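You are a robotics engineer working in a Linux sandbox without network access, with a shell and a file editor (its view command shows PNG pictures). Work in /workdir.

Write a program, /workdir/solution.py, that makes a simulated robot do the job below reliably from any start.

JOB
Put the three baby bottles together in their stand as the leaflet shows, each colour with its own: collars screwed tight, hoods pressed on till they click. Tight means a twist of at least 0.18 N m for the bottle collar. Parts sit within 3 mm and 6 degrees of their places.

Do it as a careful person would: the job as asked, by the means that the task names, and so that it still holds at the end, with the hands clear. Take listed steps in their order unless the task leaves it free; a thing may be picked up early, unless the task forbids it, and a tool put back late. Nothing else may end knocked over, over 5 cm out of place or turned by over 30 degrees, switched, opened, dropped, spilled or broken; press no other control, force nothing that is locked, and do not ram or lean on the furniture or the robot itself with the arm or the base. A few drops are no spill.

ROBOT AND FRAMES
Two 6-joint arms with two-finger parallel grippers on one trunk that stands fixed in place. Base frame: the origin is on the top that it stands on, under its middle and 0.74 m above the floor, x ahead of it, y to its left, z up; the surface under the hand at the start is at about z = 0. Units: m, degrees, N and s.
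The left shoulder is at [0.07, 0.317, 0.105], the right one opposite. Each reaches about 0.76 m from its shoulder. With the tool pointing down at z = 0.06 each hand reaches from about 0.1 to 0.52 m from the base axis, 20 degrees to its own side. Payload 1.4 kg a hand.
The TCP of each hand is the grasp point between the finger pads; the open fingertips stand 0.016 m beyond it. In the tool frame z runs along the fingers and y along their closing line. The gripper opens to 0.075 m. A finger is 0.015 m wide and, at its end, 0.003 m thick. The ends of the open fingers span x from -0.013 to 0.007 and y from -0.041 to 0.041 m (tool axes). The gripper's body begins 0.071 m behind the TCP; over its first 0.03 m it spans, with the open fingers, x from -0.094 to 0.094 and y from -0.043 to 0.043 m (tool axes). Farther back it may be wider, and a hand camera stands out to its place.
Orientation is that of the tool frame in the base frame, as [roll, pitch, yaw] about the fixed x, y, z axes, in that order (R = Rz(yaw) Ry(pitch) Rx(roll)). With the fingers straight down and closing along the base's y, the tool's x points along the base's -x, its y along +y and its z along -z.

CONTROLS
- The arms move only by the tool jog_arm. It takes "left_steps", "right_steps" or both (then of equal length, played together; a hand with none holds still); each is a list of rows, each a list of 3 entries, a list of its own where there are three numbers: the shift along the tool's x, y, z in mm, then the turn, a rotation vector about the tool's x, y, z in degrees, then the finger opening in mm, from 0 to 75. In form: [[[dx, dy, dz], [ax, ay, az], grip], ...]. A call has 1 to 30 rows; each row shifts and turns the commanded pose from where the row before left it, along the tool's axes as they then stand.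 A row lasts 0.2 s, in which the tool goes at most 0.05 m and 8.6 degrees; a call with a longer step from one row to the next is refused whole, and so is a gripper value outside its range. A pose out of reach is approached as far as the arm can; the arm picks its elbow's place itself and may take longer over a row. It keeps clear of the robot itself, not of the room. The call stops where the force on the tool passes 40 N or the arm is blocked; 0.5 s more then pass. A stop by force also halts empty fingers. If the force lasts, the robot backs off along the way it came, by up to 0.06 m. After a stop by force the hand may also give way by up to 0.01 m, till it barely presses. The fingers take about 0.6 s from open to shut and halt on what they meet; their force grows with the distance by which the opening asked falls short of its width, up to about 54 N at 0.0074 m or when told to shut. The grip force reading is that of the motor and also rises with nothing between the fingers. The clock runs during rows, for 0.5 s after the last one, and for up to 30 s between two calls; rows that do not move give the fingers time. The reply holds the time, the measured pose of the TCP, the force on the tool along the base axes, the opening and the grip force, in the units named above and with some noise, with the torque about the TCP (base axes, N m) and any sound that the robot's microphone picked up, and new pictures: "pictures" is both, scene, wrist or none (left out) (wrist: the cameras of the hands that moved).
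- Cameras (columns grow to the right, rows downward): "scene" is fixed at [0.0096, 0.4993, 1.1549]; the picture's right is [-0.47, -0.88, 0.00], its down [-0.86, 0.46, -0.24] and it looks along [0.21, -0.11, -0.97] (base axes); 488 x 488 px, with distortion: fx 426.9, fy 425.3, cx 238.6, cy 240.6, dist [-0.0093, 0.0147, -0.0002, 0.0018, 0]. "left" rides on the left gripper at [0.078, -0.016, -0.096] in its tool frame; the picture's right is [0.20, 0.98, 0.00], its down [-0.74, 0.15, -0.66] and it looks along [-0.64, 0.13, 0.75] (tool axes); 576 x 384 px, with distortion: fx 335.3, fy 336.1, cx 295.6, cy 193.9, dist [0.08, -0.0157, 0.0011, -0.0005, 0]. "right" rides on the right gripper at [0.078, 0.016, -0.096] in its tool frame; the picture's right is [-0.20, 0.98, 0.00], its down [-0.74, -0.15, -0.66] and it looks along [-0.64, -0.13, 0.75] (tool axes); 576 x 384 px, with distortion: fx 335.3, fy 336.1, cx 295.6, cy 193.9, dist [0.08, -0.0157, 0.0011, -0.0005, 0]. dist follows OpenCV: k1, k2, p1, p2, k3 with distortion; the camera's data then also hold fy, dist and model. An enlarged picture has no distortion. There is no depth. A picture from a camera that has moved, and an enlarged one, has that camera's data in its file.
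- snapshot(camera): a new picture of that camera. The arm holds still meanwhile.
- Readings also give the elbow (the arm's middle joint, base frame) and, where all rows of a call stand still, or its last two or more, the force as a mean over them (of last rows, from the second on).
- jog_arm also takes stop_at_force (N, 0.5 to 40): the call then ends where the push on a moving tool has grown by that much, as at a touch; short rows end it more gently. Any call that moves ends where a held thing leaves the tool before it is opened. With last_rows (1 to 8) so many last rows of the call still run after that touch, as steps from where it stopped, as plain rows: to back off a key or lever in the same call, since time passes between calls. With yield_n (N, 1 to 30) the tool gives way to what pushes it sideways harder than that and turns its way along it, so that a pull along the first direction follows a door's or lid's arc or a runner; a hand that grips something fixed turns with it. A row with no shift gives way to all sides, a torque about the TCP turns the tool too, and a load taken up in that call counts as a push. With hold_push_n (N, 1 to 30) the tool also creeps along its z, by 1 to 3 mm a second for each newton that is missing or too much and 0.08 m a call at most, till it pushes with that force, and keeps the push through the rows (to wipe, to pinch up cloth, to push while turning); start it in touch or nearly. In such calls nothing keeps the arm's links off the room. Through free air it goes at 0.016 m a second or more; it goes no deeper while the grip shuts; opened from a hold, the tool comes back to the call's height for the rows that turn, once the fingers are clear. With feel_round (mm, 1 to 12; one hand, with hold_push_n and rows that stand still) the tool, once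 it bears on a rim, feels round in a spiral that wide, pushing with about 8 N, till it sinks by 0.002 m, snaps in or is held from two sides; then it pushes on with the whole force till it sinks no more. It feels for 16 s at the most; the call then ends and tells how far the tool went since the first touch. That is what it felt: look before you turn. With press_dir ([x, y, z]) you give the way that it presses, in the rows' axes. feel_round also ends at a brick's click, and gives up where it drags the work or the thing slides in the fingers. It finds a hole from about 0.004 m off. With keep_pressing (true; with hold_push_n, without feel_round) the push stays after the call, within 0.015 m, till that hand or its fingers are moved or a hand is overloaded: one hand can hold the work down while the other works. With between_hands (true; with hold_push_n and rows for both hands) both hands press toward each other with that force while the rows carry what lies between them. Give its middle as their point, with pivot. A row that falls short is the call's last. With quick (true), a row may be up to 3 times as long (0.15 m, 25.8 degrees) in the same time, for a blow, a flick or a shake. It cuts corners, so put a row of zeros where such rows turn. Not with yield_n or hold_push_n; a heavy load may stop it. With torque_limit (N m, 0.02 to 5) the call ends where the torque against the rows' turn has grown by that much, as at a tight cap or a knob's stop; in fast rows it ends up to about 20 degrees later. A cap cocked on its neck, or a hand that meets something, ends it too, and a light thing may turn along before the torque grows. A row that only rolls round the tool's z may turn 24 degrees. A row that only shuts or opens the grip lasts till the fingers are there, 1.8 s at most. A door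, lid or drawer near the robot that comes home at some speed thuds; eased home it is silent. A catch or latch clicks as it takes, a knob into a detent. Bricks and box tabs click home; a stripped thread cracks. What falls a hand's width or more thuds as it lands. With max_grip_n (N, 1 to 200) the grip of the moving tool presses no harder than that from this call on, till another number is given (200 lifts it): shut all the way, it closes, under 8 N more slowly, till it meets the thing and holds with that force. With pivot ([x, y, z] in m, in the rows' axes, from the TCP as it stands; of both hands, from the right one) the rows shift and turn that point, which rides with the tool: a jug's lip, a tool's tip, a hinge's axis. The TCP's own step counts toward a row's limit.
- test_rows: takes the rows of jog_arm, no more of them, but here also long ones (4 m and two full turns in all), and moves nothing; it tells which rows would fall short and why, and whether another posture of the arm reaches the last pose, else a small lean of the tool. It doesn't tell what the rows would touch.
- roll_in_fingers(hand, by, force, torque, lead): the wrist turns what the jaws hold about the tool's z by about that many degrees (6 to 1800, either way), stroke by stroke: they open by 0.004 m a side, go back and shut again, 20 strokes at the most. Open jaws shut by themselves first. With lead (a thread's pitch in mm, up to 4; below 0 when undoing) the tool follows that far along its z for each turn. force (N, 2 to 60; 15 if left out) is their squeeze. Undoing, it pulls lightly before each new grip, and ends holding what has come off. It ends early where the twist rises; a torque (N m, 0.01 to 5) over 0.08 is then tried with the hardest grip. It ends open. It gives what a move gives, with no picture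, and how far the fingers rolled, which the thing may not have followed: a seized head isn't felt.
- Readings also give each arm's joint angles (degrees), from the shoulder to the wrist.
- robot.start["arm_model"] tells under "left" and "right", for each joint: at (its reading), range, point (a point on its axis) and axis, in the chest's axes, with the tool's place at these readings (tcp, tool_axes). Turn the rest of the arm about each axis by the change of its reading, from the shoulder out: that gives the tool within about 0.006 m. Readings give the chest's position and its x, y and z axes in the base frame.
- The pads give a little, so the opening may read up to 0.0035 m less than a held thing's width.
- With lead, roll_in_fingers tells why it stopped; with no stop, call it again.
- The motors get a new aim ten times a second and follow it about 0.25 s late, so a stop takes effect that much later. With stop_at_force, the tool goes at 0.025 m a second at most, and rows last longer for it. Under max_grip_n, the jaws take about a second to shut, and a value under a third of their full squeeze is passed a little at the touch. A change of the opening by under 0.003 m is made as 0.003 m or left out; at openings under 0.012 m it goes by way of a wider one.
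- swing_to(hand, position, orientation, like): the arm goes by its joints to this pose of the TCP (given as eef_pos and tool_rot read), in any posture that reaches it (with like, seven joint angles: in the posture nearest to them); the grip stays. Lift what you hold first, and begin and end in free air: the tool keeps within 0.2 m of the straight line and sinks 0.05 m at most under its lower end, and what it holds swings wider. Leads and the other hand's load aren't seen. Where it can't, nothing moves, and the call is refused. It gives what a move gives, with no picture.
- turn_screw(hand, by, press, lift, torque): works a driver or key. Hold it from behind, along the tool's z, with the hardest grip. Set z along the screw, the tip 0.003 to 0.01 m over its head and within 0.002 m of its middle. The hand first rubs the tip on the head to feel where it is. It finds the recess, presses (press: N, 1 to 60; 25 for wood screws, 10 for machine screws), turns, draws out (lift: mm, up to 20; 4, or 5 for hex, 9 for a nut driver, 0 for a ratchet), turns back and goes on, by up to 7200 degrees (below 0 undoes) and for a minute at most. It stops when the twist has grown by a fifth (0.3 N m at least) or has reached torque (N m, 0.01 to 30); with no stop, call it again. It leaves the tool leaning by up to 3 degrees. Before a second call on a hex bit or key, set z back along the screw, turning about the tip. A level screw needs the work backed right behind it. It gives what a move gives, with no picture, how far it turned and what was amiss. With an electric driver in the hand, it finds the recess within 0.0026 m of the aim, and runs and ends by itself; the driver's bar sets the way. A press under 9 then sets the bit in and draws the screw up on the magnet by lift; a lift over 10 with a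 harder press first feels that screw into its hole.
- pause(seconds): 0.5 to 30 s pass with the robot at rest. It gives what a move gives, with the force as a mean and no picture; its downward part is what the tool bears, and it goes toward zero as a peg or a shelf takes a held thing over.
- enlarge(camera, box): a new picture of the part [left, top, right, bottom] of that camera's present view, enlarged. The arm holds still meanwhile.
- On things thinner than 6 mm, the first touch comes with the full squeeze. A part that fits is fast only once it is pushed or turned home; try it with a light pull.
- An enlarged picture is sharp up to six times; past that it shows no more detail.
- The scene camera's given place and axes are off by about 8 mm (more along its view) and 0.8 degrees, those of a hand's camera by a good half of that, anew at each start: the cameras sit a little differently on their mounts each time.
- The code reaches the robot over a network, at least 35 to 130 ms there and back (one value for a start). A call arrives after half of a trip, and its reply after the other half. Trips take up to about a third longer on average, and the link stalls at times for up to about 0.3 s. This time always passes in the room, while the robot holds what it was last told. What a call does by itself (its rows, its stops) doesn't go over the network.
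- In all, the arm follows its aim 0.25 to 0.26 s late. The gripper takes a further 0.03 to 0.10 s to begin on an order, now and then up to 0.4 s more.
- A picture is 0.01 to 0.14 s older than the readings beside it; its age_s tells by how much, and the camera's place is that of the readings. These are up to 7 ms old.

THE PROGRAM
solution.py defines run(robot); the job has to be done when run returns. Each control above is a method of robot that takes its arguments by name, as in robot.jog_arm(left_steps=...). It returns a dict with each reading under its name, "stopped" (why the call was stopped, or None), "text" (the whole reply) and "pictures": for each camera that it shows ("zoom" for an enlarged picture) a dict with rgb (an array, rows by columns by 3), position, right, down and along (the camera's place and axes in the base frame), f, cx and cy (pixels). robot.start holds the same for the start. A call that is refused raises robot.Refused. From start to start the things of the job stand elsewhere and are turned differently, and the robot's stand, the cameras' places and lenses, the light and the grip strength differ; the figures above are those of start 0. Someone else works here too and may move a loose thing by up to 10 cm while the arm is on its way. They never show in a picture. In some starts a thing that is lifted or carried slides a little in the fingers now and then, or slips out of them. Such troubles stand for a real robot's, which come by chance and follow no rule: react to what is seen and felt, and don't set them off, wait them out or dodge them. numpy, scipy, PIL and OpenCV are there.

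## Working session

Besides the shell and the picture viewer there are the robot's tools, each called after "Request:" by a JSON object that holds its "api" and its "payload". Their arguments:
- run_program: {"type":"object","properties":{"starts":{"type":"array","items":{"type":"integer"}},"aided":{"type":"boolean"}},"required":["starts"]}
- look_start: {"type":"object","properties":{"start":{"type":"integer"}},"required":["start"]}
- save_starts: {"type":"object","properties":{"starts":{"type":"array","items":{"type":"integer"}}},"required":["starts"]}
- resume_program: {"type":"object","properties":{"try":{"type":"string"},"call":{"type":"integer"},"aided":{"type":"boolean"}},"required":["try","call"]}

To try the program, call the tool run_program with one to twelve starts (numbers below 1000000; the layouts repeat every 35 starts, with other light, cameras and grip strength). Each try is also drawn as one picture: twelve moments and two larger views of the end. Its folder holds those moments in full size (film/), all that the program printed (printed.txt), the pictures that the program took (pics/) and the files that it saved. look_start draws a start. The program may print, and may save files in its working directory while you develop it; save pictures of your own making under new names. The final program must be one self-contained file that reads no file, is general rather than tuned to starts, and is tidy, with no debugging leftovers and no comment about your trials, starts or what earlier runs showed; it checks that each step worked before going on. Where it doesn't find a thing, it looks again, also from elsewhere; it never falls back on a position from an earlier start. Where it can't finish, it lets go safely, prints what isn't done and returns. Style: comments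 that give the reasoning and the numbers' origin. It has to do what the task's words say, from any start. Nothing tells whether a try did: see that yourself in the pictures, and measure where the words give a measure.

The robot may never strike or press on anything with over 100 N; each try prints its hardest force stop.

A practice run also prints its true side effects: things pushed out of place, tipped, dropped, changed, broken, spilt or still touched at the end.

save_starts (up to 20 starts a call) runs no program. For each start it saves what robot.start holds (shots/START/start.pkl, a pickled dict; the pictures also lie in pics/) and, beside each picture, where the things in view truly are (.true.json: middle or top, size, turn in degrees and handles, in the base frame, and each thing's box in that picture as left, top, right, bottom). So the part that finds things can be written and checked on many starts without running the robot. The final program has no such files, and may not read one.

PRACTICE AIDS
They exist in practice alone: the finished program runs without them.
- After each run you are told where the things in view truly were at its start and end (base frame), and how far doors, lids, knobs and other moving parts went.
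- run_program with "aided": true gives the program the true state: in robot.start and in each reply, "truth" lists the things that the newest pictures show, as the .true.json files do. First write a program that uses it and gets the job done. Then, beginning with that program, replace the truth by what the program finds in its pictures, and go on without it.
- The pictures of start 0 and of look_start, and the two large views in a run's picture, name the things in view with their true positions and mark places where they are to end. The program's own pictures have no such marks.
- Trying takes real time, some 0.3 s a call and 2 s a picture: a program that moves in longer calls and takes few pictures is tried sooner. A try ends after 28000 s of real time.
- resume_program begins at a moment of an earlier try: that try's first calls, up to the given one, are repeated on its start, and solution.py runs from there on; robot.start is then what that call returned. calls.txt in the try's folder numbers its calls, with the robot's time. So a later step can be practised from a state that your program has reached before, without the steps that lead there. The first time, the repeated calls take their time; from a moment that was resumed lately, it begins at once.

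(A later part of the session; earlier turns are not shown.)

```bash
cd /workdir; ls; wc -l src/*.py; ls dev dev/exp runs | head -120
```

```text
dev
old
pics
runs
shots
solution.py
src
start0
v
    73 src/00_head.py
    67 src/10_kin.py
    84 src/15_parts.py
    57 src/17_hand.py
    27 src/18_faults.py
   381 src/20_sight.py
   260 src/30_world.py
   109 src/40_plan.py
   174 src/45_arm.py
    91 src/47_hold.py
   157 src/50_job.py
   534 src/60_job.py
  2014 total
dev:
S.py
__pycache__
aims.py
base.py
cache.py
cl.py
ed.py
err.py
exp
fing.py
hello.py
kin0.py
lk.py
mk.py
mont.py
msgs.py
ov.py
plan.py
plan2.py
pp.sh
prof.py
replay.py
sees.py
stiff.py
sv.py
t.py
t2.py
tb.py
tb_make.py
tb_show.py
tr.sh
truths.py
tx.py
vis0.py
wrap.py
xp.py

dev/exp:
noise.py
squash.py

runs:
003_start0
004_start1
005_start1
006_start1
006_start2
006_start30
007_start1
008_start1
009_start1
010_start1
011_start1
012_start1
013_start1
014_start1
015_start1
016_start1
016_start106
016_start36
016_start71
017_start1015
017_start1016
017_start1017
017_start1018
017_start1019
017_start1020
017_start1021
017_start1022
017_start1023
017_start1024
017_start1025
017_start1026
018_start1
018_start2
019_start1
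019_start2
019_start3
019_start5
020_start1
021_start5
022_start1
022_start12
022_start2
022_start5
023_start2
024_start5
025_start21
026_start13
026_start2
026_start21
026_start23
026_start3
026_start32
cache17.pkl
st_a.pkl
st_b.pkl
st_c.pkl
st_d.pkl
st_e.pkl
st_f.pkl
st_g.pkl
st_h.pkl
st_i.pkl
st_j.pkl
st_k.pkl
st_l.pkl
st_m.pkl
st_n.pkl
st_o0.pkl
st_o1.pkl
st_o2.pkl
st_o3.pkl
st_p0.pkl
st_p1.pkl
st_p2.pkl
st_p3.pkl
st_q.pkl
st_r.pkl
```

```bash
cd /workdir; cat src/00_head.py src/15_parts.py src/18_faults.py src/47_hold.py src/45_arm.py
```

```text
from collections import Counter, namedtuple
from contextlib import suppress
from copy import copy

import cv2
import numpy as np
from scipy.linalg import block_diag
from scipy.ndimage import map_coordinates
from scipy.optimize import least_squares
from scipy.spatial import ConvexHull
from scipy.spatial.transform import Rotation

rad, deg, norm = np.radians, np.degrees, np.linalg.norm
UP = np.array([0., 0., 1.])
SIDES = ("left", "right")
CHANCE = np.random.default_rng(0)


class Trouble(Exception):
    """A step did not come out as it should; the caller looks again and tries anew."""


# ------------------------------------------------------------------------------ geometry

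def unit(v):
    return v / np.maximum(norm(v, axis=-1, keepdims=True), 1e-12)


def about(axis, angle):
    """Rotation matrices round coordinate axis 0, 1 or 2."""
    angle = np.asarray(angle, float)
    i, j = (axis + 1) % 3, (axis + 2) % 3
    R = np.zeros(angle.shape + (3, 3))
    R[..., axis, axis] = 1
    R[..., i, i] = R[..., j, j] = np.cos(angle)
    R[..., j, i] = np.sin(angle)
    R[..., i, j] = -R[..., j, i]
    return R


def turn(vector):
    return Rotation.from_rotvec(vector).as_matrix()


def turn_of(R):
    return Rotation.from_matrix(R).as_rotvec()


def apply(R, v):
    return (R @ np.asarray(v)[..., None])[..., 0]


def angle_between(a, b):
    return np.arccos(np.clip(np.sum(a * b, -1), -1, 1))


def swing(a, b):
    """The least rotation that takes direction a to direction b."""
    return turn(unit(np.cross(a, b) + [0, 1e-9, 0]) * angle_between(a, b)[..., None])


def frame(axis):
    """The frame whose z is the axis and whose y is level."""
    return about(2, np.arctan2(axis[..., 1], axis[..., 0])) @ about(1, angle_between(axis, UP))


def ramp(x, low, high):
    return np.clip((x - low) / (high - low), 0, 1)


def camera_pose(picture):
    axes = np.array([picture["right"], picture["down"], picture["along"]]).T
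    return np.array(picture["position"]), turn(turn_of(axes))


# ------------------------------------------------------------------------------ the parts
# Every part is a solid of revolution. OUTLINE: (radius, height) in mm up its opaque skin,
# measured on enlarged pictures. BULK: cylinders (radius, from, to) in mm that enclose it.
# A part's place is the middle of its foot, its axis points to its top.

OUTLINE = {
    "bottle": [(26, 54.7), (26, 82.6)],              # the rest of it is clear plastic
    "vent": [(0, 0), (3, 0), (4, 1), (4, 47.3), (15, 66.8), (15, 71), (18.4, 71), (18.4, 79.3),
             (8.6, 79.3), (8.6, 83), (0, 83)],
    "teat": [(0, 0), (18.5, 0), (18.5, 2.5), (13.8, 2.5), (13.8, 10.2), (12.9, 13), (6.4, 20.6),
             (5.2, 24), (6.2, 31.5), (5.6, 33.8), (3, 36.6), (0, 37)],
    "collar": [(20, 0), (25.4, 0), (26.1, 1.2), (26.1, 18.8), (25.5, 19.4), (22.3, 19.4), (22.5, 25.7),
               (21.6, 26.7), (14.5, 26.7), (14.5, 24.7), (20, 24.7), (20, 0)],
    "hood": [(0, 45), (23, 45), (23, 0), (25.8, 0), (25.8, 40.7), (19.8, 46.6), (0, 46.6)],
    "ring": [(26.5, 0), (31, 0), (31, 23), (27.7, 23), (26.5, 21.4), (26.5, 0)]}
# A bottle's clear wall pales what lies behind it, so it counts as hiding that.
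COVER = {**OUTLINE, "bottle": [(0, 0), (25.5, 0), (26, 85), (18.5, 98), (18.5, 110), (0, 110)]}
PRINTED = {"bottle": [(25.75, 15.4), (25.75, 27.8), (25.75, 40.2)]}       # the measuring lines
BULK = {"bottle": [(26, 0, 92), (19, 92, 110)], "vent": [(4.5, 0, 50), (11, 50, 61), (18.5, 61, 83)],
        "teat": [(18.5, 0, 2.5), (14, 0, 17), (6.5, 17, 37)], "collar": [(26.1, 0, 27)],
        "hood": [(26, 0, 47)], "ring": [(31, -8, 23)]}
MIDDLE = {"bottle": .0687, "vent": .062, "teat": .01, "collar": .013, "hood": .023, "ring": .012}    # of what shows
LYING = {"vent": 78, "teat": 113}                   # tilt of those that rest on their flange and their tip
COLOURS = ("green", "pink", "yellow")
KINDS = {"pink": ("ring", "bottle", "collar", "hood"), "green": ("ring", "bottle", "collar", "hood"),
         "yellow": ("ring", "bottle", "collar", "hood"), "blue": ("vent",), "beige": ("teat",)}
PEG_TOP, PEG_RADIUS, PEG_PITCH = .044, .0085, .105  # the three drying pegs on one of the boards
BOARD = .008                                        # thickness of the boards and the stand's plate


class Thing:
    """A part in some frame: the base's, a camera's, or the tool's if an arm is its holder."""

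    def __init__(self, kind, colour, place, axis, dent=0 * UP):
        self.kind, self.colour, self.place, self.axis = kind, colour, place, axis
        self.dent = dent                            # a grip flattens rubber along this, by its length squared
        self.holder, self.seated = None, False
        self.credit = 0                             # grows with each sighting, drops with each miss
        self.best = 0                               # its best score in any picture
        self.sense = 0                              # evidence that a lying bottle is this way round
        self.rested = False                         # whether the filter knows that it touches the table

    def __str__(self):
        return f"{self.colour} {self.kind}"

    def at(self, height):
        return self.place + height * self.axis

    def middle(self):
        return self.at(MIDDLE[self.kind])

    def axes(self):
        return (np.eye(3) - np.outer(self.dent, self.dent)) @ frame(self.axis)

    def state(self):
        return np.r_[self.place, self.axis]

    def nudge(self, change):
        self.place, self.axis = self.place + change[:3], unit(self.axis + change[3:])

    def carried(self, p, R):
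        """The same part, seen from outside a frame that stands at p, R."""
        return Thing(self.kind, self.colour, p + R @ self.place, R @ self.axis, R @ self.dent)

    def within(self, p, R):
        return self.carried(-R.T @ p, R.T)

    def reversed(self):
        return Thing(self.kind, self.colour, self.at(2 * MIDDLE[self.kind]), -self.axis)

    def lowest(self):
        """Radius and height of the rim that comes nearest the table, and that rim's lowest z."""
        r, h = np.array([(r, h) for r, *ends in BULK[self.kind] for h in ends]).T / 1000
        z = self.place[2] + h * self.axis[2] - r * np.hypot(*self.axis[:2])
        return r[z.argmin()], h[z.argmin()], z.min()

    def spread(self, shift, tilt):
        """Covariance of the state for these likely shifts (m) and tilts (rad) about the middle."""
        lever = np.vstack([-MIDDLE[self.kind] * np.eye(3), np.eye(3)])
        covariance = lever @ (tilt ** 2 * (np.eye(3) - np.outer(self.axis, self.axis)) + 1e-8 * np.eye(3)) @ lever.T
        covariance[:3, :3] += np.diag(np.square(shift) * np.ones(3))
        return covariance


# ------------------------------------------------------------------------------ the arms' faults
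# What separates an arm's readings from the truth, and the size to expect of each: the joints'
# zero offsets, their sag per N m, half their play, a rest that wanders as the posture changes,
# the shift and turn of the camera's mount, and a shift of the whole arm.

OFFSET, SAG, PLAY, WANDER, MOUNT_SHIFT, MOUNT_TURN, FOOT = (
    slice(a, b) for a, b in ((0, 6), (6, 12), (12, 18), (18, 24), (24, 27), (27, 30), (30, 33)))
FAULT_SPREAD = np.r_[rad([.5, .5, .5, 2.3, 2, 2.2]), rad([1e-3, .05, .07, .3, 1, 1e-3]), rad([.05] + [.03] * 5),
                     rad([.07, .07, .07, .12, .12, .12]), [.005] * 3, rad([.5] * 3), [.003] * 3]
USUAL_PLAY = rad([.11] + [.02] * 5)


def joint_error(motors, slack, faults):
    return (faults[..., OFFSET] + faults[..., SAG] * weight_torque(motors)
            + faults[..., PLAY] * slack + faults[..., WANDER])


def fault_covariance():
    """The readings put the TCP within a few mm although the wrist is degrees off: so, with the
    tool upright in the middle of the arm's range, the shift makes up for the joints' errors."""
    middle = np.array([.34, 0, .13])
    q = inverse(0, middle, about(1, np.pi))
    mixing = np.diag(FAULT_SPREAD)
    mixing[FOOT] -= jacobian(0, q, middle).T @ (mixing[OFFSET] + weight_torque(q)[:, None] * mixing[SAG])
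    return mixing @ mixing.T


# ------------------------------------------------------------------------------ ways to hold a part
# A grip is the part's pose in tool axes. The jaws close across its axis, which passes between the
# pads at `height` and is leant against the tool by some angle: at 0 the tool comes straight from
# above, at positive leans its camera hangs low beside the part and sees it from the side.

Handling = namedtuple("Handling", "heights force leans best seat clear entry drop")
# heights: where it may be gripped (m); the first is the place from which it is put in its seat.
# force: of the grip (N), gentle on rubber and thin plastic.
# leans, best: the leans (degrees) at which the part is put in its seat, and the one preferred.
# seat: its foot's height over the ring's or bottle's. Over that seat: the height at which it clears
# what stands there, at which it enters its close fit, and at which it is let go (below 0: pushed).
HANDLING = {"bottle": Handling((.068, .045, .016), 20, (10, 60), 18, .001, .036, .022, -.002),
            "vent": Handling((.075, .036), 15, (-70, 70), 35, .0405, .078, .014, .005),
            "teat": Handling((.031,), 12, (10, 50), 25, .1195, .018, .004, 0),
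            "collar": Handling((.0135,), 30, (10, 45), 25, .1045, .059, .0175, -.002),
            "hood": Handling((.028,), 20, (10, 50), 25, .118, .046, .007, -.003)}
PADS = np.array([-.002, 0, .007])                   # the middle of the fingers' flat ends
SPARE = .017                                        # the jaws open this much wider than the part
LIFT = .05                                          # parts are neared and lifted over this height
AZIMUTHS = rad(np.arange(0, 360, 10))
FEASIBLE = .15                                      # see `ease`: 1.5 degrees of joint, 2 mm of space


def grip_on(part, lean, height=None, pads=PADS):
    axis = about(1, rad(lean)) @ -UP
    return Thing(part.kind, part.colour, pads - (height or HANDLING[part.kind].heights[0]) * axis, axis)


def lean_of(grip):
    return deg(np.arctan2(-grip.axis[0], -grip.axis[2]))


def height_of(grip):
    return (PADS - grip.place) @ grip.axis


def width_of(grip):
    bulk = BULK[grip.kind]
    return 2 * next((r for r, _, top in bulk if 1000 * height_of(grip) < top), bulk[-1][0]) / 1000


def lowest_finger(R, opening):
    """How far the fingers reach below the TCP."""
    balls = FINGER_BALLS + [0, opening / 2, 0, 0]
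    return (balls[:, 3] + abs(R[..., 2, 1:2]) * balls[:, 1] - R[..., 2, ::2] @ balls[:, :3:2].T).max(-1)


def tool_for(grip, place, axis, R):
    """The tool's pose, turned as little from R as may be, that has the gripped part at this pose."""
    R = swing(R @ grip.axis, axis) @ R
    return place - R @ grip.place, R


def upward(R):
    """The nearest way to straight up that leaves a part midway between open jaws."""
    return unit(UP - R[..., 1] * R[..., 2:, 1])


def ease(arm, room, grip, places, axes, rise, opening=None):
    """How easily the hand has this grip on a part at these poses, and `rise` above them, for each
    turn round the part's axis: 1 with 10 degrees of each joint and 15 mm of space to spare, 0 with
    none. Returns that and the tool's axes."""
    R = frame(axes)[:, None] @ about(2, AZIMUTHS) @ swing(grip.axis, UP)
    p = places[:, None] - R @ grip.place
    postures = [inverse(arm.foot(), p + lift * upward(R), R) for lift in (0, rise)]
    score = np.minimum(*map(arm.leeway, postures)) / rad(10)
    score = np.minimum(score, (.6 - abs(R[..., 2, 1])) / .15)       # jaws within 35 degrees of level
    opening = width_of(grip) + SPARE if opening is None else opening
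    # Where the fingers would reach below the part they can grip it up to 5 mm higher.
    bottoms = np.array([[Thing(grip.kind, None, *pose).lowest()[2]] for pose in zip(places, axes)])
    score = np.minimum(score, (p[..., 2] - lowest_finger(R, opening) - bottoms + .006) / .006)
    for q, load in zip(postures, (None, grip)):
        possible = score > FEASIBLE
        if possible.any():
            gaps = room.gap_at(arm.foot(), q[possible], hand_balls(arm.side, opening, load if rise > .02 else None))
            score[possible] = np.minimum(score[possible], gaps / .015)
    for q in arm.shunned:
        score = np.where(norm(postures[1] - q, axis=-1) < .4, np.minimum(score, (np.minimum(score, 1) + FEASIBLE) / 2), score)
    # Among easy ones, the roomier is taken, with level jaws and a straight wrist.
    liking = .05 * np.minimum(score, 2) - .3 * abs(R[..., 2, 1]) - .1 * abs(np.nan_to_num(postures[0][..., 4]))
    return np.clip(score, 0, 1) * (1 + liking), R


def lookouts(arm):
    """Postures, drawn at random, in which the camera looks down past raised fingers."""
    q = CHANCE.uniform(rad([-110, -35, 50, 25, -55, -110]), rad([110, 55, 135, 82, 55, 110]), (60000, 6))
    p, R = forward(arm.foot(), q)
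    eye, looking = p + R @ arm.mount[0], R @ arm.mount[1][:, 2]
    return q[(looking[:, 2] < -.45) & (p[:, 2] > .16) & (eye[:, 2] > .19) & (eye[:, 2] < .38)][:2500]


# ------------------------------------------------------------------------------ driving an arm

# Measured on the joints: their stiffness (N m/rad), how far friction makes each trail its aim
# (a little under the mean, so as never to overdo it), and the most that it is off in free air.
STIFFNESS = np.array([350, 350, 350, 20, 12, 10])
FRICTION = rad([.03, .13, .1, .42, .36, .44])
SLOP = rad([.7, .8, 1, 1.4, 1, 1.1])


class Arm:
    """One arm. Poses and postures are the true ones, that is the readings put right by `faults`."""

    def __init__(self, robot, side):
        self.robot, self.side = robot, side
        self.faults = np.zeros(len(FAULT_SPREAD))
        self.faults[PLAY] = USUAL_PLAY
        self.slack = np.zeros(6)                    # which flank of its play each joint rests on
        self.drag = np.zeros(6)                     # which way its motor pulls against friction
        self.grip, self.heard, self.halt, self.wood = OPEN, "", None, None
        self.load, self.gripped = None, None        # the held part, and its pose when it was gripped
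        self.goal, self.shunned = None, []          # the posture that it works at, and those that led to trouble
        self.read(robot.start)
        self.aim = self.motors.copy()               # the posture that the motors were last given
        p, R = forward(BASE[side], self.motors)
        place, axes = camera_pose(robot.start["pictures"][side])
        self.mount = R.T @ (place - p), R.T @ axes

    def read(self, reply):
        self.reply = reply
        self.heard += str(reply.get("heard") or "")
        j = self.reading("joint angles")
        self.motors = rad([j[0], j[1], j[3], j[4], j[5] - 90, j[6]])
        if self.side == "left":
            self.motors *= [-1, 1, 1, 1, -1, -1]
        # The pose is given more finely than the joint angles are.
        fine = inverse(BASE[self.side], self.reading("eef_pos"),
                       Rotation.from_euler("xyz", rad(self.reading("tool_rot"))).as_matrix())
        if abs(fine - self.motors).max() < .003:
            self.motors = fine
        self.opening = float(self.reading("opening"))

    def reading(self, name):
        return np.array(self.reply[f"{self.side}_{name}"])

    def posture(self):
        return self.motors + joint_error(self.motors, self.slack, self.faults)

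    def foot(self, faults=None):
        return BASE[self.side] + (self.faults if faults is None else faults)[..., FOOT]

    def pose(self):
        return forward(self.foot(), self.posture())

    def camera(self, faults=None):
        """The camera's true place and axes on the tool."""
        faults = self.faults if faults is None else faults
        return self.mount[0] + faults[..., MOUNT_SHIFT], turn(faults[..., MOUNT_TURN]) @ self.mount[1]

    def snapshot(self):
        return View(self, self.robot.snapshot(camera=self.side)["pictures"][self.side])

    def motors_for(self, q):
        return q - joint_error(q - self.faults[OFFSET], 0, self.faults)

    def leeway(self, q):
        """How far (rad) each posture of a stack is from the ends of the joints; -1 if there is none."""
        m = q - self.faults[OFFSET]
        room = np.minimum(m - LOWEST[self.side], HIGHEST[self.side] - m)
        room[..., 2] = np.minimum(room[..., 2], m[..., 2] - FOREARM_BEND - rad(12))     # arm stretched
        return np.nan_to_num(room.min(-1), nan=-1)

    def balls(self):
        return hand_balls(self.side, max(self.opening, self.grip), self.load)

    def play(self, aims, rest=2, **options):
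        """Send the motors through these postures; True if nothing stopped them."""
        way, before = [self.aim], self.motors
        for aim in aims:
            if np.isnan(aim).any():
                raise Trouble(f"the {self.side} arm does not reach")
            way += list(steps_between(way[-1], aim, .048, rad(8.3)))
        way = np.array(way + rest * way[-1:])
        p, R = forward(0, way)
        back = R[:-1].swapaxes(1, 2)
        rows = [[shift.tolist(), angle.tolist(), 1000 * self.grip] for shift, angle in
                zip(1000 * apply(back, np.diff(p, axis=0)), deg(turn_of(back @ R[1:])))]
        for first in range(0, len(rows), 30):
            try:
                self.read(self.robot.jog_arm(**{f"{self.side}_steps": rows[first:first + 30]}, **options))
            except self.robot.Refused as refusal:
                self.aim = way[first]
                raise Trouble(f"the robot refused a move: {refusal}")
            self.halt = self.reply["stopped"] or "out of reach" * ("out of reach" in self.reply["text"])
            if self.halt:
                break
        if "row's line" in self.halt:               # after a touch the aim stays on the way, else it is the posture
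            way = np.linspace(way[:-1], way[1:], 16, axis=1).reshape(-1, 6)
            way = way[:1 + norm(forward(0, way)[0] - forward(0, self.motors)[0], axis=1).argmin()]
        elif self.halt:
            way = self.motors[None]
        for step in np.diff(way, axis=0):
            self.drag = np.clip(self.drag + step / FRICTION, -1, 1)
        self.aim, self.drag = way[-1], self.drag * (len(way) > 1)
        # A joint rests on the flank that its last sizeable move pushed it to.
        way = np.array([before, *way[1:]])
        for j in range(6):
            far = np.nonzero(abs(way[:, j] - self.motors[j]) > SLOP[j])[0]
            moved = self.motors[j] - way[far[-1] if len(far) else 0, j]
            self.slack[j] = np.clip(self.slack[j] - moved / rad(.12), -1, 1)
        return not self.halt

    def expect(self, through):
        if not through:
            raise Trouble(f"the {self.side} arm was {self.halt}")

    def follow(self, corners):
        """Go through true postures in free air, each joint straight from one to the next."""
        aims = [self.aim]
        for q in corners:
            aims += list(steps_between(aims[-1], self.motors_for(q), .046, rad(8)))
        # Half steps at both ends keep the start and the stop soft.
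        if len(aims) > 3:
            aims = [aims[0], .6 * aims[0] + .4 * aims[1], *aims[1:-1], .3 * aims[-2] + .7 * aims[-1], aims[-1]]
        self.expect(self.play(aims[1:]))
        self.rebase()

    def rebase(self):
        """Rows are steps from an aim that no reading tells, and a stop blurs it. In free air it leads
        the motors by about their friction, so the idea of it is drawn that way."""
        self.aim = self.aim - .6 * (self.aim - self.motors - FRICTION * self.drag)

    def slide(self, p, R, step=.015, **options):
        """Move straight to a pose, `step` in each row; True if nothing stopped it."""
        now, (p0, R0) = self.posture(), self.pose()
        w = turn_of(R @ R0.T)
        t = np.linspace(0, 1, int(max(norm(p - p0) / step, norm(w) / min(6 * step, .12))) + 2)[1:, None]
        q = inverse(self.foot(), p0 + t * (p - p0), turn(t * w) @ R0)
        if self.leeway(q).min() < -.02:
            raise Trouble(f"the {self.side} arm does not reach")
        # The motors' lag behind their aim is carried along, or the tool would swerve by as much,
        # and a joint that turns back first has to cross its friction and its play.
        lag, sense = self.aim - self.motors_for(now), np.sign(np.diff(q, axis=0, prepend=now[None]))
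        crossing = FRICTION * (sense - self.drag) + self.faults[PLAY] * (sense + self.slack)
        lag = lag + t * (np.clip(lag, -SLOP, SLOP) - lag) + crossing * ramp(abs(q - now), rad(.03), rad(.15))
        return self.play(self.motors_for(q) + lag, **options)

    def settle(self, p, R, within=.0009, tries=4):
        """Slide to a pose again and again, till the readings say that the tool is there. Every move
        lands some 0.4 mm off at random, so the height, which matters least, is judged mildly."""
        for _ in range(tries):
            now, R_now = self.pose()
            if norm((now - p) * [1, 1, .4]) < within and norm(turn_of(R_now.T @ R)) < 20 * within:
                break
            self.expect(self.slide(p, R, .012, rest=1))

    def yielding(self, q, point, force):
        """How far the joints give in these postures while a point on the tool pushes down. Aiming
        beyond by just that makes the push upright; a deeper aim alone would push along the hand."""
        p, R = forward(self.foot(), q)
        return -force * jacobian(self.foot(), q, p + R @ point)[..., 2] / STIFFNESS

    def set_grip(self, opening, force=200):
        """The jaws may begin late and overshoot on rubber, so this waits till they stand still."""
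        self.grip = opening
        self.play([], max_grip_n=force)
        for _ in range(3):
            before = self.opening
            if opening > .02 and abs(before - opening) < .002:
                break
            self.play([], rest=1)
            if abs(before - self.opening) < .0005:
                break
```

```bash
cd /workdir; cat src/50_job.py; sed -n 1,200p src/60_job.py
```

```text
# ------------------------------------------------------------------------------ looking about

class Scout:
    """Moves the arms through the room and keeps the picture of it up to date."""

    def __init__(self, robot):
        self.arms = [Arm(robot, side) for side in SIDES]
        self.world, self.table = World(self.arms), Table()
        self.lookouts = {arm: lookouts(arm) for arm in self.arms}
        self.open_view = {arm: View(arm, robot.start["pictures"][arm.side]) for arm in self.arms}
        self.busy, self.eyes, self.stacks = None, [], {}
        # Till the survey knows better, a standing bottle may be anywhere and the walls are near.
        self.pegs, self.leaflet, self.wall, self.floor = [], (.45, -1, 1), -.6, .125
        self.area = np.stack(np.meshgrid(np.arange(.02, .64, .04), np.arange(-.84, .9, .04), [.02]), -1).reshape(-1, 3)

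    def room(self, arm, but=()):
        """The room as this arm finds it, with the other one parked."""
        other = self.arms[arm is self.arms[0]]
        joints, tip = chain(other.foot(), PARKED[other.side])[0], forward(other.foot(), PARKED[other.side])[0]
        rods = [(0 * UP, UP, .045), (0 * UP, .08 * UP, .07), (joints[0], joints[1] + .03 * UP, .075), (joints[4], tip, .1)]
        rods += [(base + [0, -.115, .03], base + [0, .115, .03], .05) for base in BASE.values()]     # their plates
        rods += [(a, b, .055) for a, b in zip(joints[1:4], joints[2:5])]
        rods += [(np.r_[peg, 0], np.r_[peg, PEG_TOP], PEG_RADIUS + .002) for peg in self.pegs]
        things = [t for t in self.world.things if not t.holder and t not in but]
        return Room(things, rods, self.leaflet, self.wall, self.floor)

    def park(self):
        if self.busy:
            self.busy.follow(route(self.busy, PARKED[self.busy.side], self.room(self.busy)))
        self.busy = None

    def go(self, arm, q):
        if arm is not self.busy:
            self.park()
        self.busy = arm
        arm.follow(route(arm, q, self.room(arm)))

    def look(self, arm):
        covered = [part for stack in self.stacks.values() for part in stack[2:-1]]
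        return self.world.study(arm.snapshot().developed(), covered)

    def face(self, arms, points, need, thing=None):
        """Bring a camera to where it shows the most of the points, each counted by its need, and from
        another side than the last looks. Returns that arm; the need of what it shows is cut."""
        choices = []
        for arm in arms:
            q, view, room = self.lookouts[arm], self.open_view[arm], self.room(arm, [thing])
            (p, R), (place, axes) = forward(arm.foot(), q), arm.camera()
            eyes = p + R @ place
            rays = np.float32(points[need > .01]) - np.float32(eyes[:, None])
            local = rays @ np.float32(R @ axes)
            clearing = cv2.distanceTransform(np.uint8(~view.finger_mask()), cv2.DIST_L2, 0)
            shows = ramp(sample(clearing, view.pixel(local)) * local[..., 2] / view.f, .012, .05 if thing else .035)
            shows *= ramp(-norm(rays, axis=-1), -.55, -.15 if thing else -.3)
            gain = shows @ need[need > .01] / (1 + .08 * norm(q - arm.posture(), axis=1)) * (1 if arm is self.busy else .6)
            for eye in self.eyes[-8:]:
                gain *= .3 + .7 * ramp(norm(eyes - eye, axis=1), .03, .14)
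            if thing:                               # neither end on nor grazing
                slant = deg(np.arccos(abs(unit(rays[:, 0]) @ thing.axis)))
                gain *= ramp(slant, 5, 35) * ramp(-unit(rays[:, 0])[:, 2], .2, .6)
            best = np.argsort(-gain * (arm.leeway(q) > .03))[:400]
            best = best[room.gap_at(arm.foot(), q[best], hand_balls(arm.side, OPEN)) > .03]
            if thing and len(best):
                sight = eyes[best, None] + rays[best] * np.linspace(.3, .92, 12)[:, None]
                gain[best] *= .3 + .7 * ramp(room.gap(sight, 0), .005, .025)
            choices += [(gain[i], arm, q[i], eyes[i], shows[i]) for i in best]
        for _, arm, q, eye, shows in sorted(choices, key=lambda choice: -choice[0])[:1]:
            self.eyes.append(eye)
            arm.grip = OPEN
            self.go(arm, q)
            need[need > .01] *= 1 - .6 * shows
            return arm
        raise Trouble("no place to look from")

    def inspect(self, thing, arm=None):
        arm = arm or min(self.arms, key=lambda a: norm(thing.place - a.foot()) - .08 * (a is self.busy))
        return self.look(self.face([arm], thing.middle()[None], np.ones(1), thing))

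    def best(self, colour, kind):
        """The loose things of a sort, the surest first."""
        things = [t for t in self.world.things if (t.colour, t.kind) == (colour, kind) and not t.seated]
        return sorted(things, key=lambda t: -min(t.credit, 1.3 * SURE) - t.best)

    def survey(self):
        """Calibrate both arms, and find the stand, the parts and what else is in the way."""
        for arm in self.arms:
            # The wrist is near the end of its range, so the hand leans outward as it rises.
            (p, R), pitch_axis = arm.pose(), chain(0, arm.posture())[1][1]
            arm.slide(p + (.2 - p[2]) * UP, turn(rad(-22) * pitch_axis) @ R, .03)
            arm.follow([PARKED[arm.side]])
        views, (x, y, _) = [], self.area.T
        for arm in self.arms:
            need, own = 1. * (x > .15) * (x < .52) * (abs(y - arm.foot()[1] / 3) < .33), []
            while len(own) < 6:
                own.append(self.face([arm], self.area, need).snapshot())
            arm.wood = wood_tint(own)
            self.world.learn_mount(own)
            for view in own:
                self.world.study(view.developed())
            views += own

        def sweep(need, enough, most):
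            for _ in range(most):
                if enough():
                    break
                doubtful = [t.middle() for t in self.world.things if t.credit < SURE]
                points, needs = np.array([*self.area, *doubtful]), np.r_[need, [6] * len(doubtful)]
                arm = self.face(self.arms, points, needs)
                views.append(arm.snapshot())
                self.world.study(views[-1].developed())
                need[:] = np.maximum(needs[:len(need)], .02 * (need > 0))

        rings = {(colour, "ring") for colour in COLOURS}
        sweep(1. * (x > .15) * (abs(y) < .45), lambda: not rings & self.world.missing(), 20)
        if rings & self.world.missing():
            raise Trouble("the stand was not found")
        self.stacks = {colour: self.best(colour, "ring")[:1] for colour in COLOURS}
        for ring, in self.stacks.values():
            ring.seated = True
        # The boards lie on either side of the stand, the leaflet behind it, a wall beyond the right board.
        middle = np.mean([ring.place[1] for ring, in self.stacks.values()])
        self.wall, self.leaflet = min(middle - .75, -.6), (.45, middle - .31, middle + .31)
        self.area = self.area[abs(y - middle - .02) < .58]
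        need = 1. * (norm(self.area[:, None] - list(BASE.values()), axis=-1).min(1) > .09)
        sweep(need, lambda: (need > .45).mean() < .04 and not self.world.missing(), 45)
        for view in views:
            self.table.add(view.developed())
        self.leaflet = self.world.leaflet = self.table.leaflet(middle)
        self.world.weed()
        sweep(need, lambda: not self.world.missing(), 15)
        self.pegs, self.floor = self.table.pegs(self.world.things, self.leaflet), BOARD
        for thing in [t for t in self.world.things if t.credit < SURE and (t.colour, t.kind) not in self.world.missing()]:
            if not thing.seated:
                self.world.remove(thing)

    def find(self, colour, kind, skip=0):
        """A loose part of this sort, just seen from near by. One that is gone is sought where it
        was first, and then all over the table."""
        need = np.full(len(self.area), .05)
        for _ in range(30):
            parts = self.best(colour, kind)
            if not parts:
                for place in self.world.last_seen.pop((colour, kind), []):
                    need += np.exp(-norm(self.area[:, :2] - place[:2], axis=1) ** 2 / .12 ** 2)
                need /= need.max()
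                self.look(self.face(self.arms, self.area, need))
                continue
            part = parts[skip % len(parts)]
            score = self.inspect(part).get(part)
            if score is None:
                part.credit -= .15
            unsure = kind == "bottle" and part.axis[2] < .5 and part.sense < .15
            if score and part in self.world.things and part.credit > SURE and not unsure:
                return part
        raise Trouble(f"no {colour} {kind} found")


# ------------------------------------------------------------------------------ the job

# The leaflet's order. A stack is a ring and what stands in it.
PARTS = ("bottle", "vent", "teat", "collar", "hood")
PITCH, TIGHT = .003, .0975                          # the thread's pitch, and the tight collar's foot over the bottle's
BULB, PINCH = .0122, .0095                          # a teat's bulb, and the opening asked to hold it with some 10 N
ATTEMPTS = 10                                       # for each part; a change of grip counts as one


def base_of(stack, kind):
    return stack[0] if kind == "bottle" else stack[:2][-1]


def seat_of(stack, kind):
    """Where the foot of a part belongs. The parts of a stack are tied in the filter, so the top
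    one, which was seen last, tells as well as any."""
    return np.r_[stack[-1].place[:2], base_of(stack, kind).place[2] + HANDLING[kind].seat]


class Planner(Scout):
    """Chooses arms and grips."""

    def seating(self, arm, grip, stack):
        """The ease of putting a part in its seat with this grip, and the tool's axes for it."""
        how, lean = HANDLING[grip.kind], lean_of(grip)
        if not how.leans[0] - 10 < lean < how.leans[1] + 10 or height_of(grip) < how.heights[0] - .03:
            return 0, None
        score, R = ease(arm, self.room(arm, stack), grip, (seat_of(stack, grip.kind) + how.drop * UP)[None],
                        UP[None], how.clear - how.drop)
        outside = max(how.leans[0] - lean, lean - how.leans[1], 0)
        return score.max() * (1 - abs(abs(lean) - how.best) / 200 - .2 * (lean < 0) - outside / 25), R[0, score.argmax()]

    def relays(self, part, stack):
        """Poses on bare wood in which the part could be put down to be gripped anew, and how
        easily it would get to its seat from each."""
        long = part.kind in ("bottle", "vent")
        spots = np.array([np.r_[spot, 0] for spot in self.table.spots(.06 if long else .04)]).reshape(-1, 3)
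        others = np.array([t.middle() for t in self.world.things if t is not part and not t.holder])
        reach = norm(spots[:, None] - list(BASE.values()), axis=-1).min(1)
        spots = spots[(reach > .17) & (reach < .5) & (spots[:, 0] > .14) & (spots[:, 0] < self.leaflet[0] - .08)
                      & (spots[:, 1] > self.wall + .2) & (norm(spots[:, None, :2] - others[:, :2], axis=-1).min(1) > .1)]
        if not len(spots):
            raise Trouble("no free place on the table")
        chosen = [spots[norm(spots - stack[0].place, axis=1).argmin()]]
        while len(chosen) < min(len(spots), 12):    # spread out, but near the stand for choice
            apart = norm(spots[:, None] - chosen, axis=-1).min(1)
            chosen.append(spots[np.argmax(apart / (.15 + norm(spots - stack[0].place, axis=1)) ** 2)])
        # On its side a part may roll. Let go at a tilt, it rights itself: this keeps within three
        # quarters of the angle at which its middle would be over its foot's edge.
        axes = tilted(LYING.get(part.kind, 90), 16)
        for tilt in range(0, {"vent": 0, "bottle": 15, "hood": 45}.get(part.kind, 60), 15):
            axes += tilted(tilt, 12 if tilt else 1)
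        poses = [Thing(part.kind, part.colour, 0 * UP, axis) for axis in axes]
        places = np.array(chosen)[:, None] - [pose.middle() * [1, 1, 0] + pose.lowest()[2] * UP for pose in poses]
        axes = np.broadcast_to(axes, places.shape)
        resting = places[:, :17].reshape(-1, 3), axes[:, :17].reshape(-1, 3)
        # From a pose that leads nowhere it is at least within easy reach for another change of grip.
        onward = .14 - .1 * norm(resting[0] - [.3, stack[0].place[1], 0], axis=1) + .02 * resting[1][:, 2]
        for arm in self.arms:
            for grip in (grip_on(part, lean) for lean in range(-65, 66, 10)):
                final = self.seating(arm, grip, stack)[0]
                if final > FEASIBLE:
                    score = ease(arm, self.room(arm, [part]), grip, *resting, LIFT)[0].max(1)
                    onward = np.maximum(onward, np.minimum(score, final))
        onward = onward.reshape(len(chosen), -1)[:, np.minimum(np.arange(len(poses)), 16)]
        onward *= 1 if long else np.interp(axes[..., 2], [0, .7, .97, 1], [.3, .5, .7, 1])
        return places.reshape(-1, 3), axes.reshape(-1, 3), onward.ravel()

    def relay(self, arm, grip, part, relays):
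        """The best of these poses for a grip: its worth, place, axis and the tool's axes."""
        places, axes, onward = relays
        score, R = ease(arm, self.room(arm, [part]), grip, places, axes, LIFT)
        worth = np.minimum(score, onward[:, None] + .1 * score * onward[:, None]) * (score > FEASIBLE)
        i, j = np.unravel_index(worth.argmax(), worth.shape)
        return worth[i, j], places[i], axes[i], R[i, j]

    def choose_grip(self, part, stack):
        """The arm, grip and tool's axes that take the part to its seat, or else to a relay."""
        picks = []
        for arm in self.arms:
            room = self.room(arm, [part])
            for rank, height in enumerate(HANDLING[part.kind].heights):
                for grip in (grip_on(part, lean, height) for lean in range(-145, 146, 5)):
                    score, R = ease(arm, room, grip, part.place[None], part.axis[None], LIFT)
                    if score.max() > FEASIBLE:
                        picks.append((score.max() * .8 ** rank, arm, grip, R[0, score.argmax()]))
        picks.sort(key=lambda pick: -pick[0])

        def both(first, second):
            return (min(first, second) + .1 * (first + second)) * (second > 0)

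        finals = [self.seating(arm, grip, stack)[0] for _, arm, grip, _ in picks]
        worths = [both(pick[0], final * (final > FEASIBLE + .05)) for pick, final in zip(picks, finals)]
        if picks and max(worths) < .5:
            relays, tried = self.relays(part, stack), set()
            for i, (score, arm, grip, _) in enumerate(picks):
                sort = arm, round(lean_of(grip) / 15)
                if sort not in tried and len(tried) < 16:
                    tried.add(sort)
                    worths[i] = max(worths[i], .6 * both(score, self.relay(arm, grip, part, relays)[0]))
        if max(worths, default=0) <= 0:
            raise Trouble(f"no grip on the {part}")
        return picks[np.argmax(worths)][1:]

    def choose_stroke(self, stack):
        """The arm and grip with the widest free swing round the collar: also the azimuths of its
        start and end, and one between them at which the hand can come down."""
        collar, choices = stack[-1], []
        places = stack[1].place + np.outer([HANDLING["collar"].seat, TIGHT], UP)
        for arm in self.arms:
            room = self.room(arm, stack)
            for lean in range(10, 45, 5):
                grip = grip_on(collar, lean)
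                free = ease(arm, room, grip, places, np.array([UP, UP]), 0, OPEN)[0].min(0) > .35
                way_in = ease(arm, room, grip, places[:1], UP[None], LIFT, OPEN)[0][0]
                for i in np.nonzero(free & (way_in > FEASIBLE))[0]:
                    ahead, back = (min(np.cumprod(np.roll(free, -i)[:0:-1][::way]).sum(), 8) for way in (-1, 1))
                    choices.append((ahead + back + 4 * way_in[i] - lean / 10 + 2 * (arm is self.busy),
                                    arm, grip, AZIMUTHS[i] + rad(10) * np.array([ahead, 0, -back])))
        if not choices:
            raise Trouble(f"no room to turn the {collar}")
        return max(choices, key=lambda choice: choice[0])[1:]


class Job(Planner):
    def __init__(self, robot):
        super().__init__(robot)
        self.fast = set()                           # collars that are tight and hoods that have clicked
        self.attempts = Counter()                   # by colour and stage
        self.serving = None                         # the colour that is being worked on

    # -------------------------------------------------------------------------- picking and placing

    def hover(self, arm, p, R, rise, extra=.02):
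        """Go to `rise` above a pose, or somewhat higher if the arm reaches."""
        q = inverse(arm.foot(), p + np.linspace(rise, rise + extra, 5)[:, None] * upward(R), R)
        good = (arm.leeway(q) > .05) & (self.room(arm).gap_at(arm.foot(), np.nan_to_num(q), arm.balls()) > .005)
        if arm.leeway(q[:1]) < 0:
            raise Trouble(f"the {arm.side} arm does not reach")
        arm.goal = q[0]
        self.go(arm, q[np.nonzero(good)[0].max(initial=0)])

    def lift(self, arm, rise):
        """Rise by as much of this as the arm can."""
        p, R = arm.pose()
        lifts = np.arange(.005, rise + .001, .005)
        reached = np.cumprod(arm.leeway(inverse(arm.foot(), p + lifts[:, None] * upward(R), R)) > .015).sum()
        if reached:
            arm.expect(arm.slide(p + lifts[reached - 1] * upward(R), R))
            arm.rebase()

    def lower(self, arm, p, R, step, force):
        """Go down to a pose, or to a touch; returns how far short that is. The joints' friction can
        feel like a touch, but only once."""
        for _ in range(2):
            through = arm.slide(p, R, step, stop_at_force=force)
            short = (arm.pose()[0] - p)[2]
            if short < (.004 if through else .002):
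                break
            arm.expect(through or "row's line" in arm.halt)
        return short

    def holds(self, arm, grip):
        # The pads give by up to 3.5 mm. Empty jaws go to the opening asked and rest there with no force.
        return -.006 < arm.opening - width_of(grip) < .004 and arm.reading("gripper_force") > 2

    def pick(self, arm, part, grip, R):
        arm.grip = width_of(grip) + SPARE

        def pose():
            p, R_now = tool_for(grip, part.place, part.axis, R)
            # Of slanting jaws the lower one has to touch first: the upper one would roll the part out.
            p = p + .006 * R_now[2, 1] * R_now[:, 1]
            dig = part.lowest()[2] + .001 - p[2] + lowest_finger(R_now, arm.grip)
            return p + np.clip(dig, 0, .006) * upward(R_now), R_now

        def check(may_be_dark):
            for _ in range(3):
                before = part.middle()
                if self.look(arm).get(part) == 0 and not may_be_dark or part not in self.world.things:
                    arm.goal = None
                    raise Trouble(f"the {part} is no longer where it was")
                if norm(part.middle() - before) < .005:
                    break

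        self.hover(arm, *pose(), LIFT)
        check(False)
        p, R = pose()
        arm.settle(p + (LIFT - .01) * upward(R), R, .002, 2)
        if self.lower(arm, p, R, .012, 12) > .005:
            raise Trouble(f"the hand met something on its way to the {part}")
        check(True)                                 # it now lies in the hand's shadow
        arm.settle(*pose(), .0012, 2)
        arm.set_grip(PINCH * (part.kind == "teat"), HANDLING[part.kind].force)
        if not self.holds(arm, grip):
            raise Trouble(f"the grip on the {part} failed at {1000 * arm.opening:.0f} mm")
        # The jaws have centred it and turned it square to themselves. A teat's bulb gives, and all of it with it.
        held, height = part.within(*arm.pose()), height_of(grip)
```

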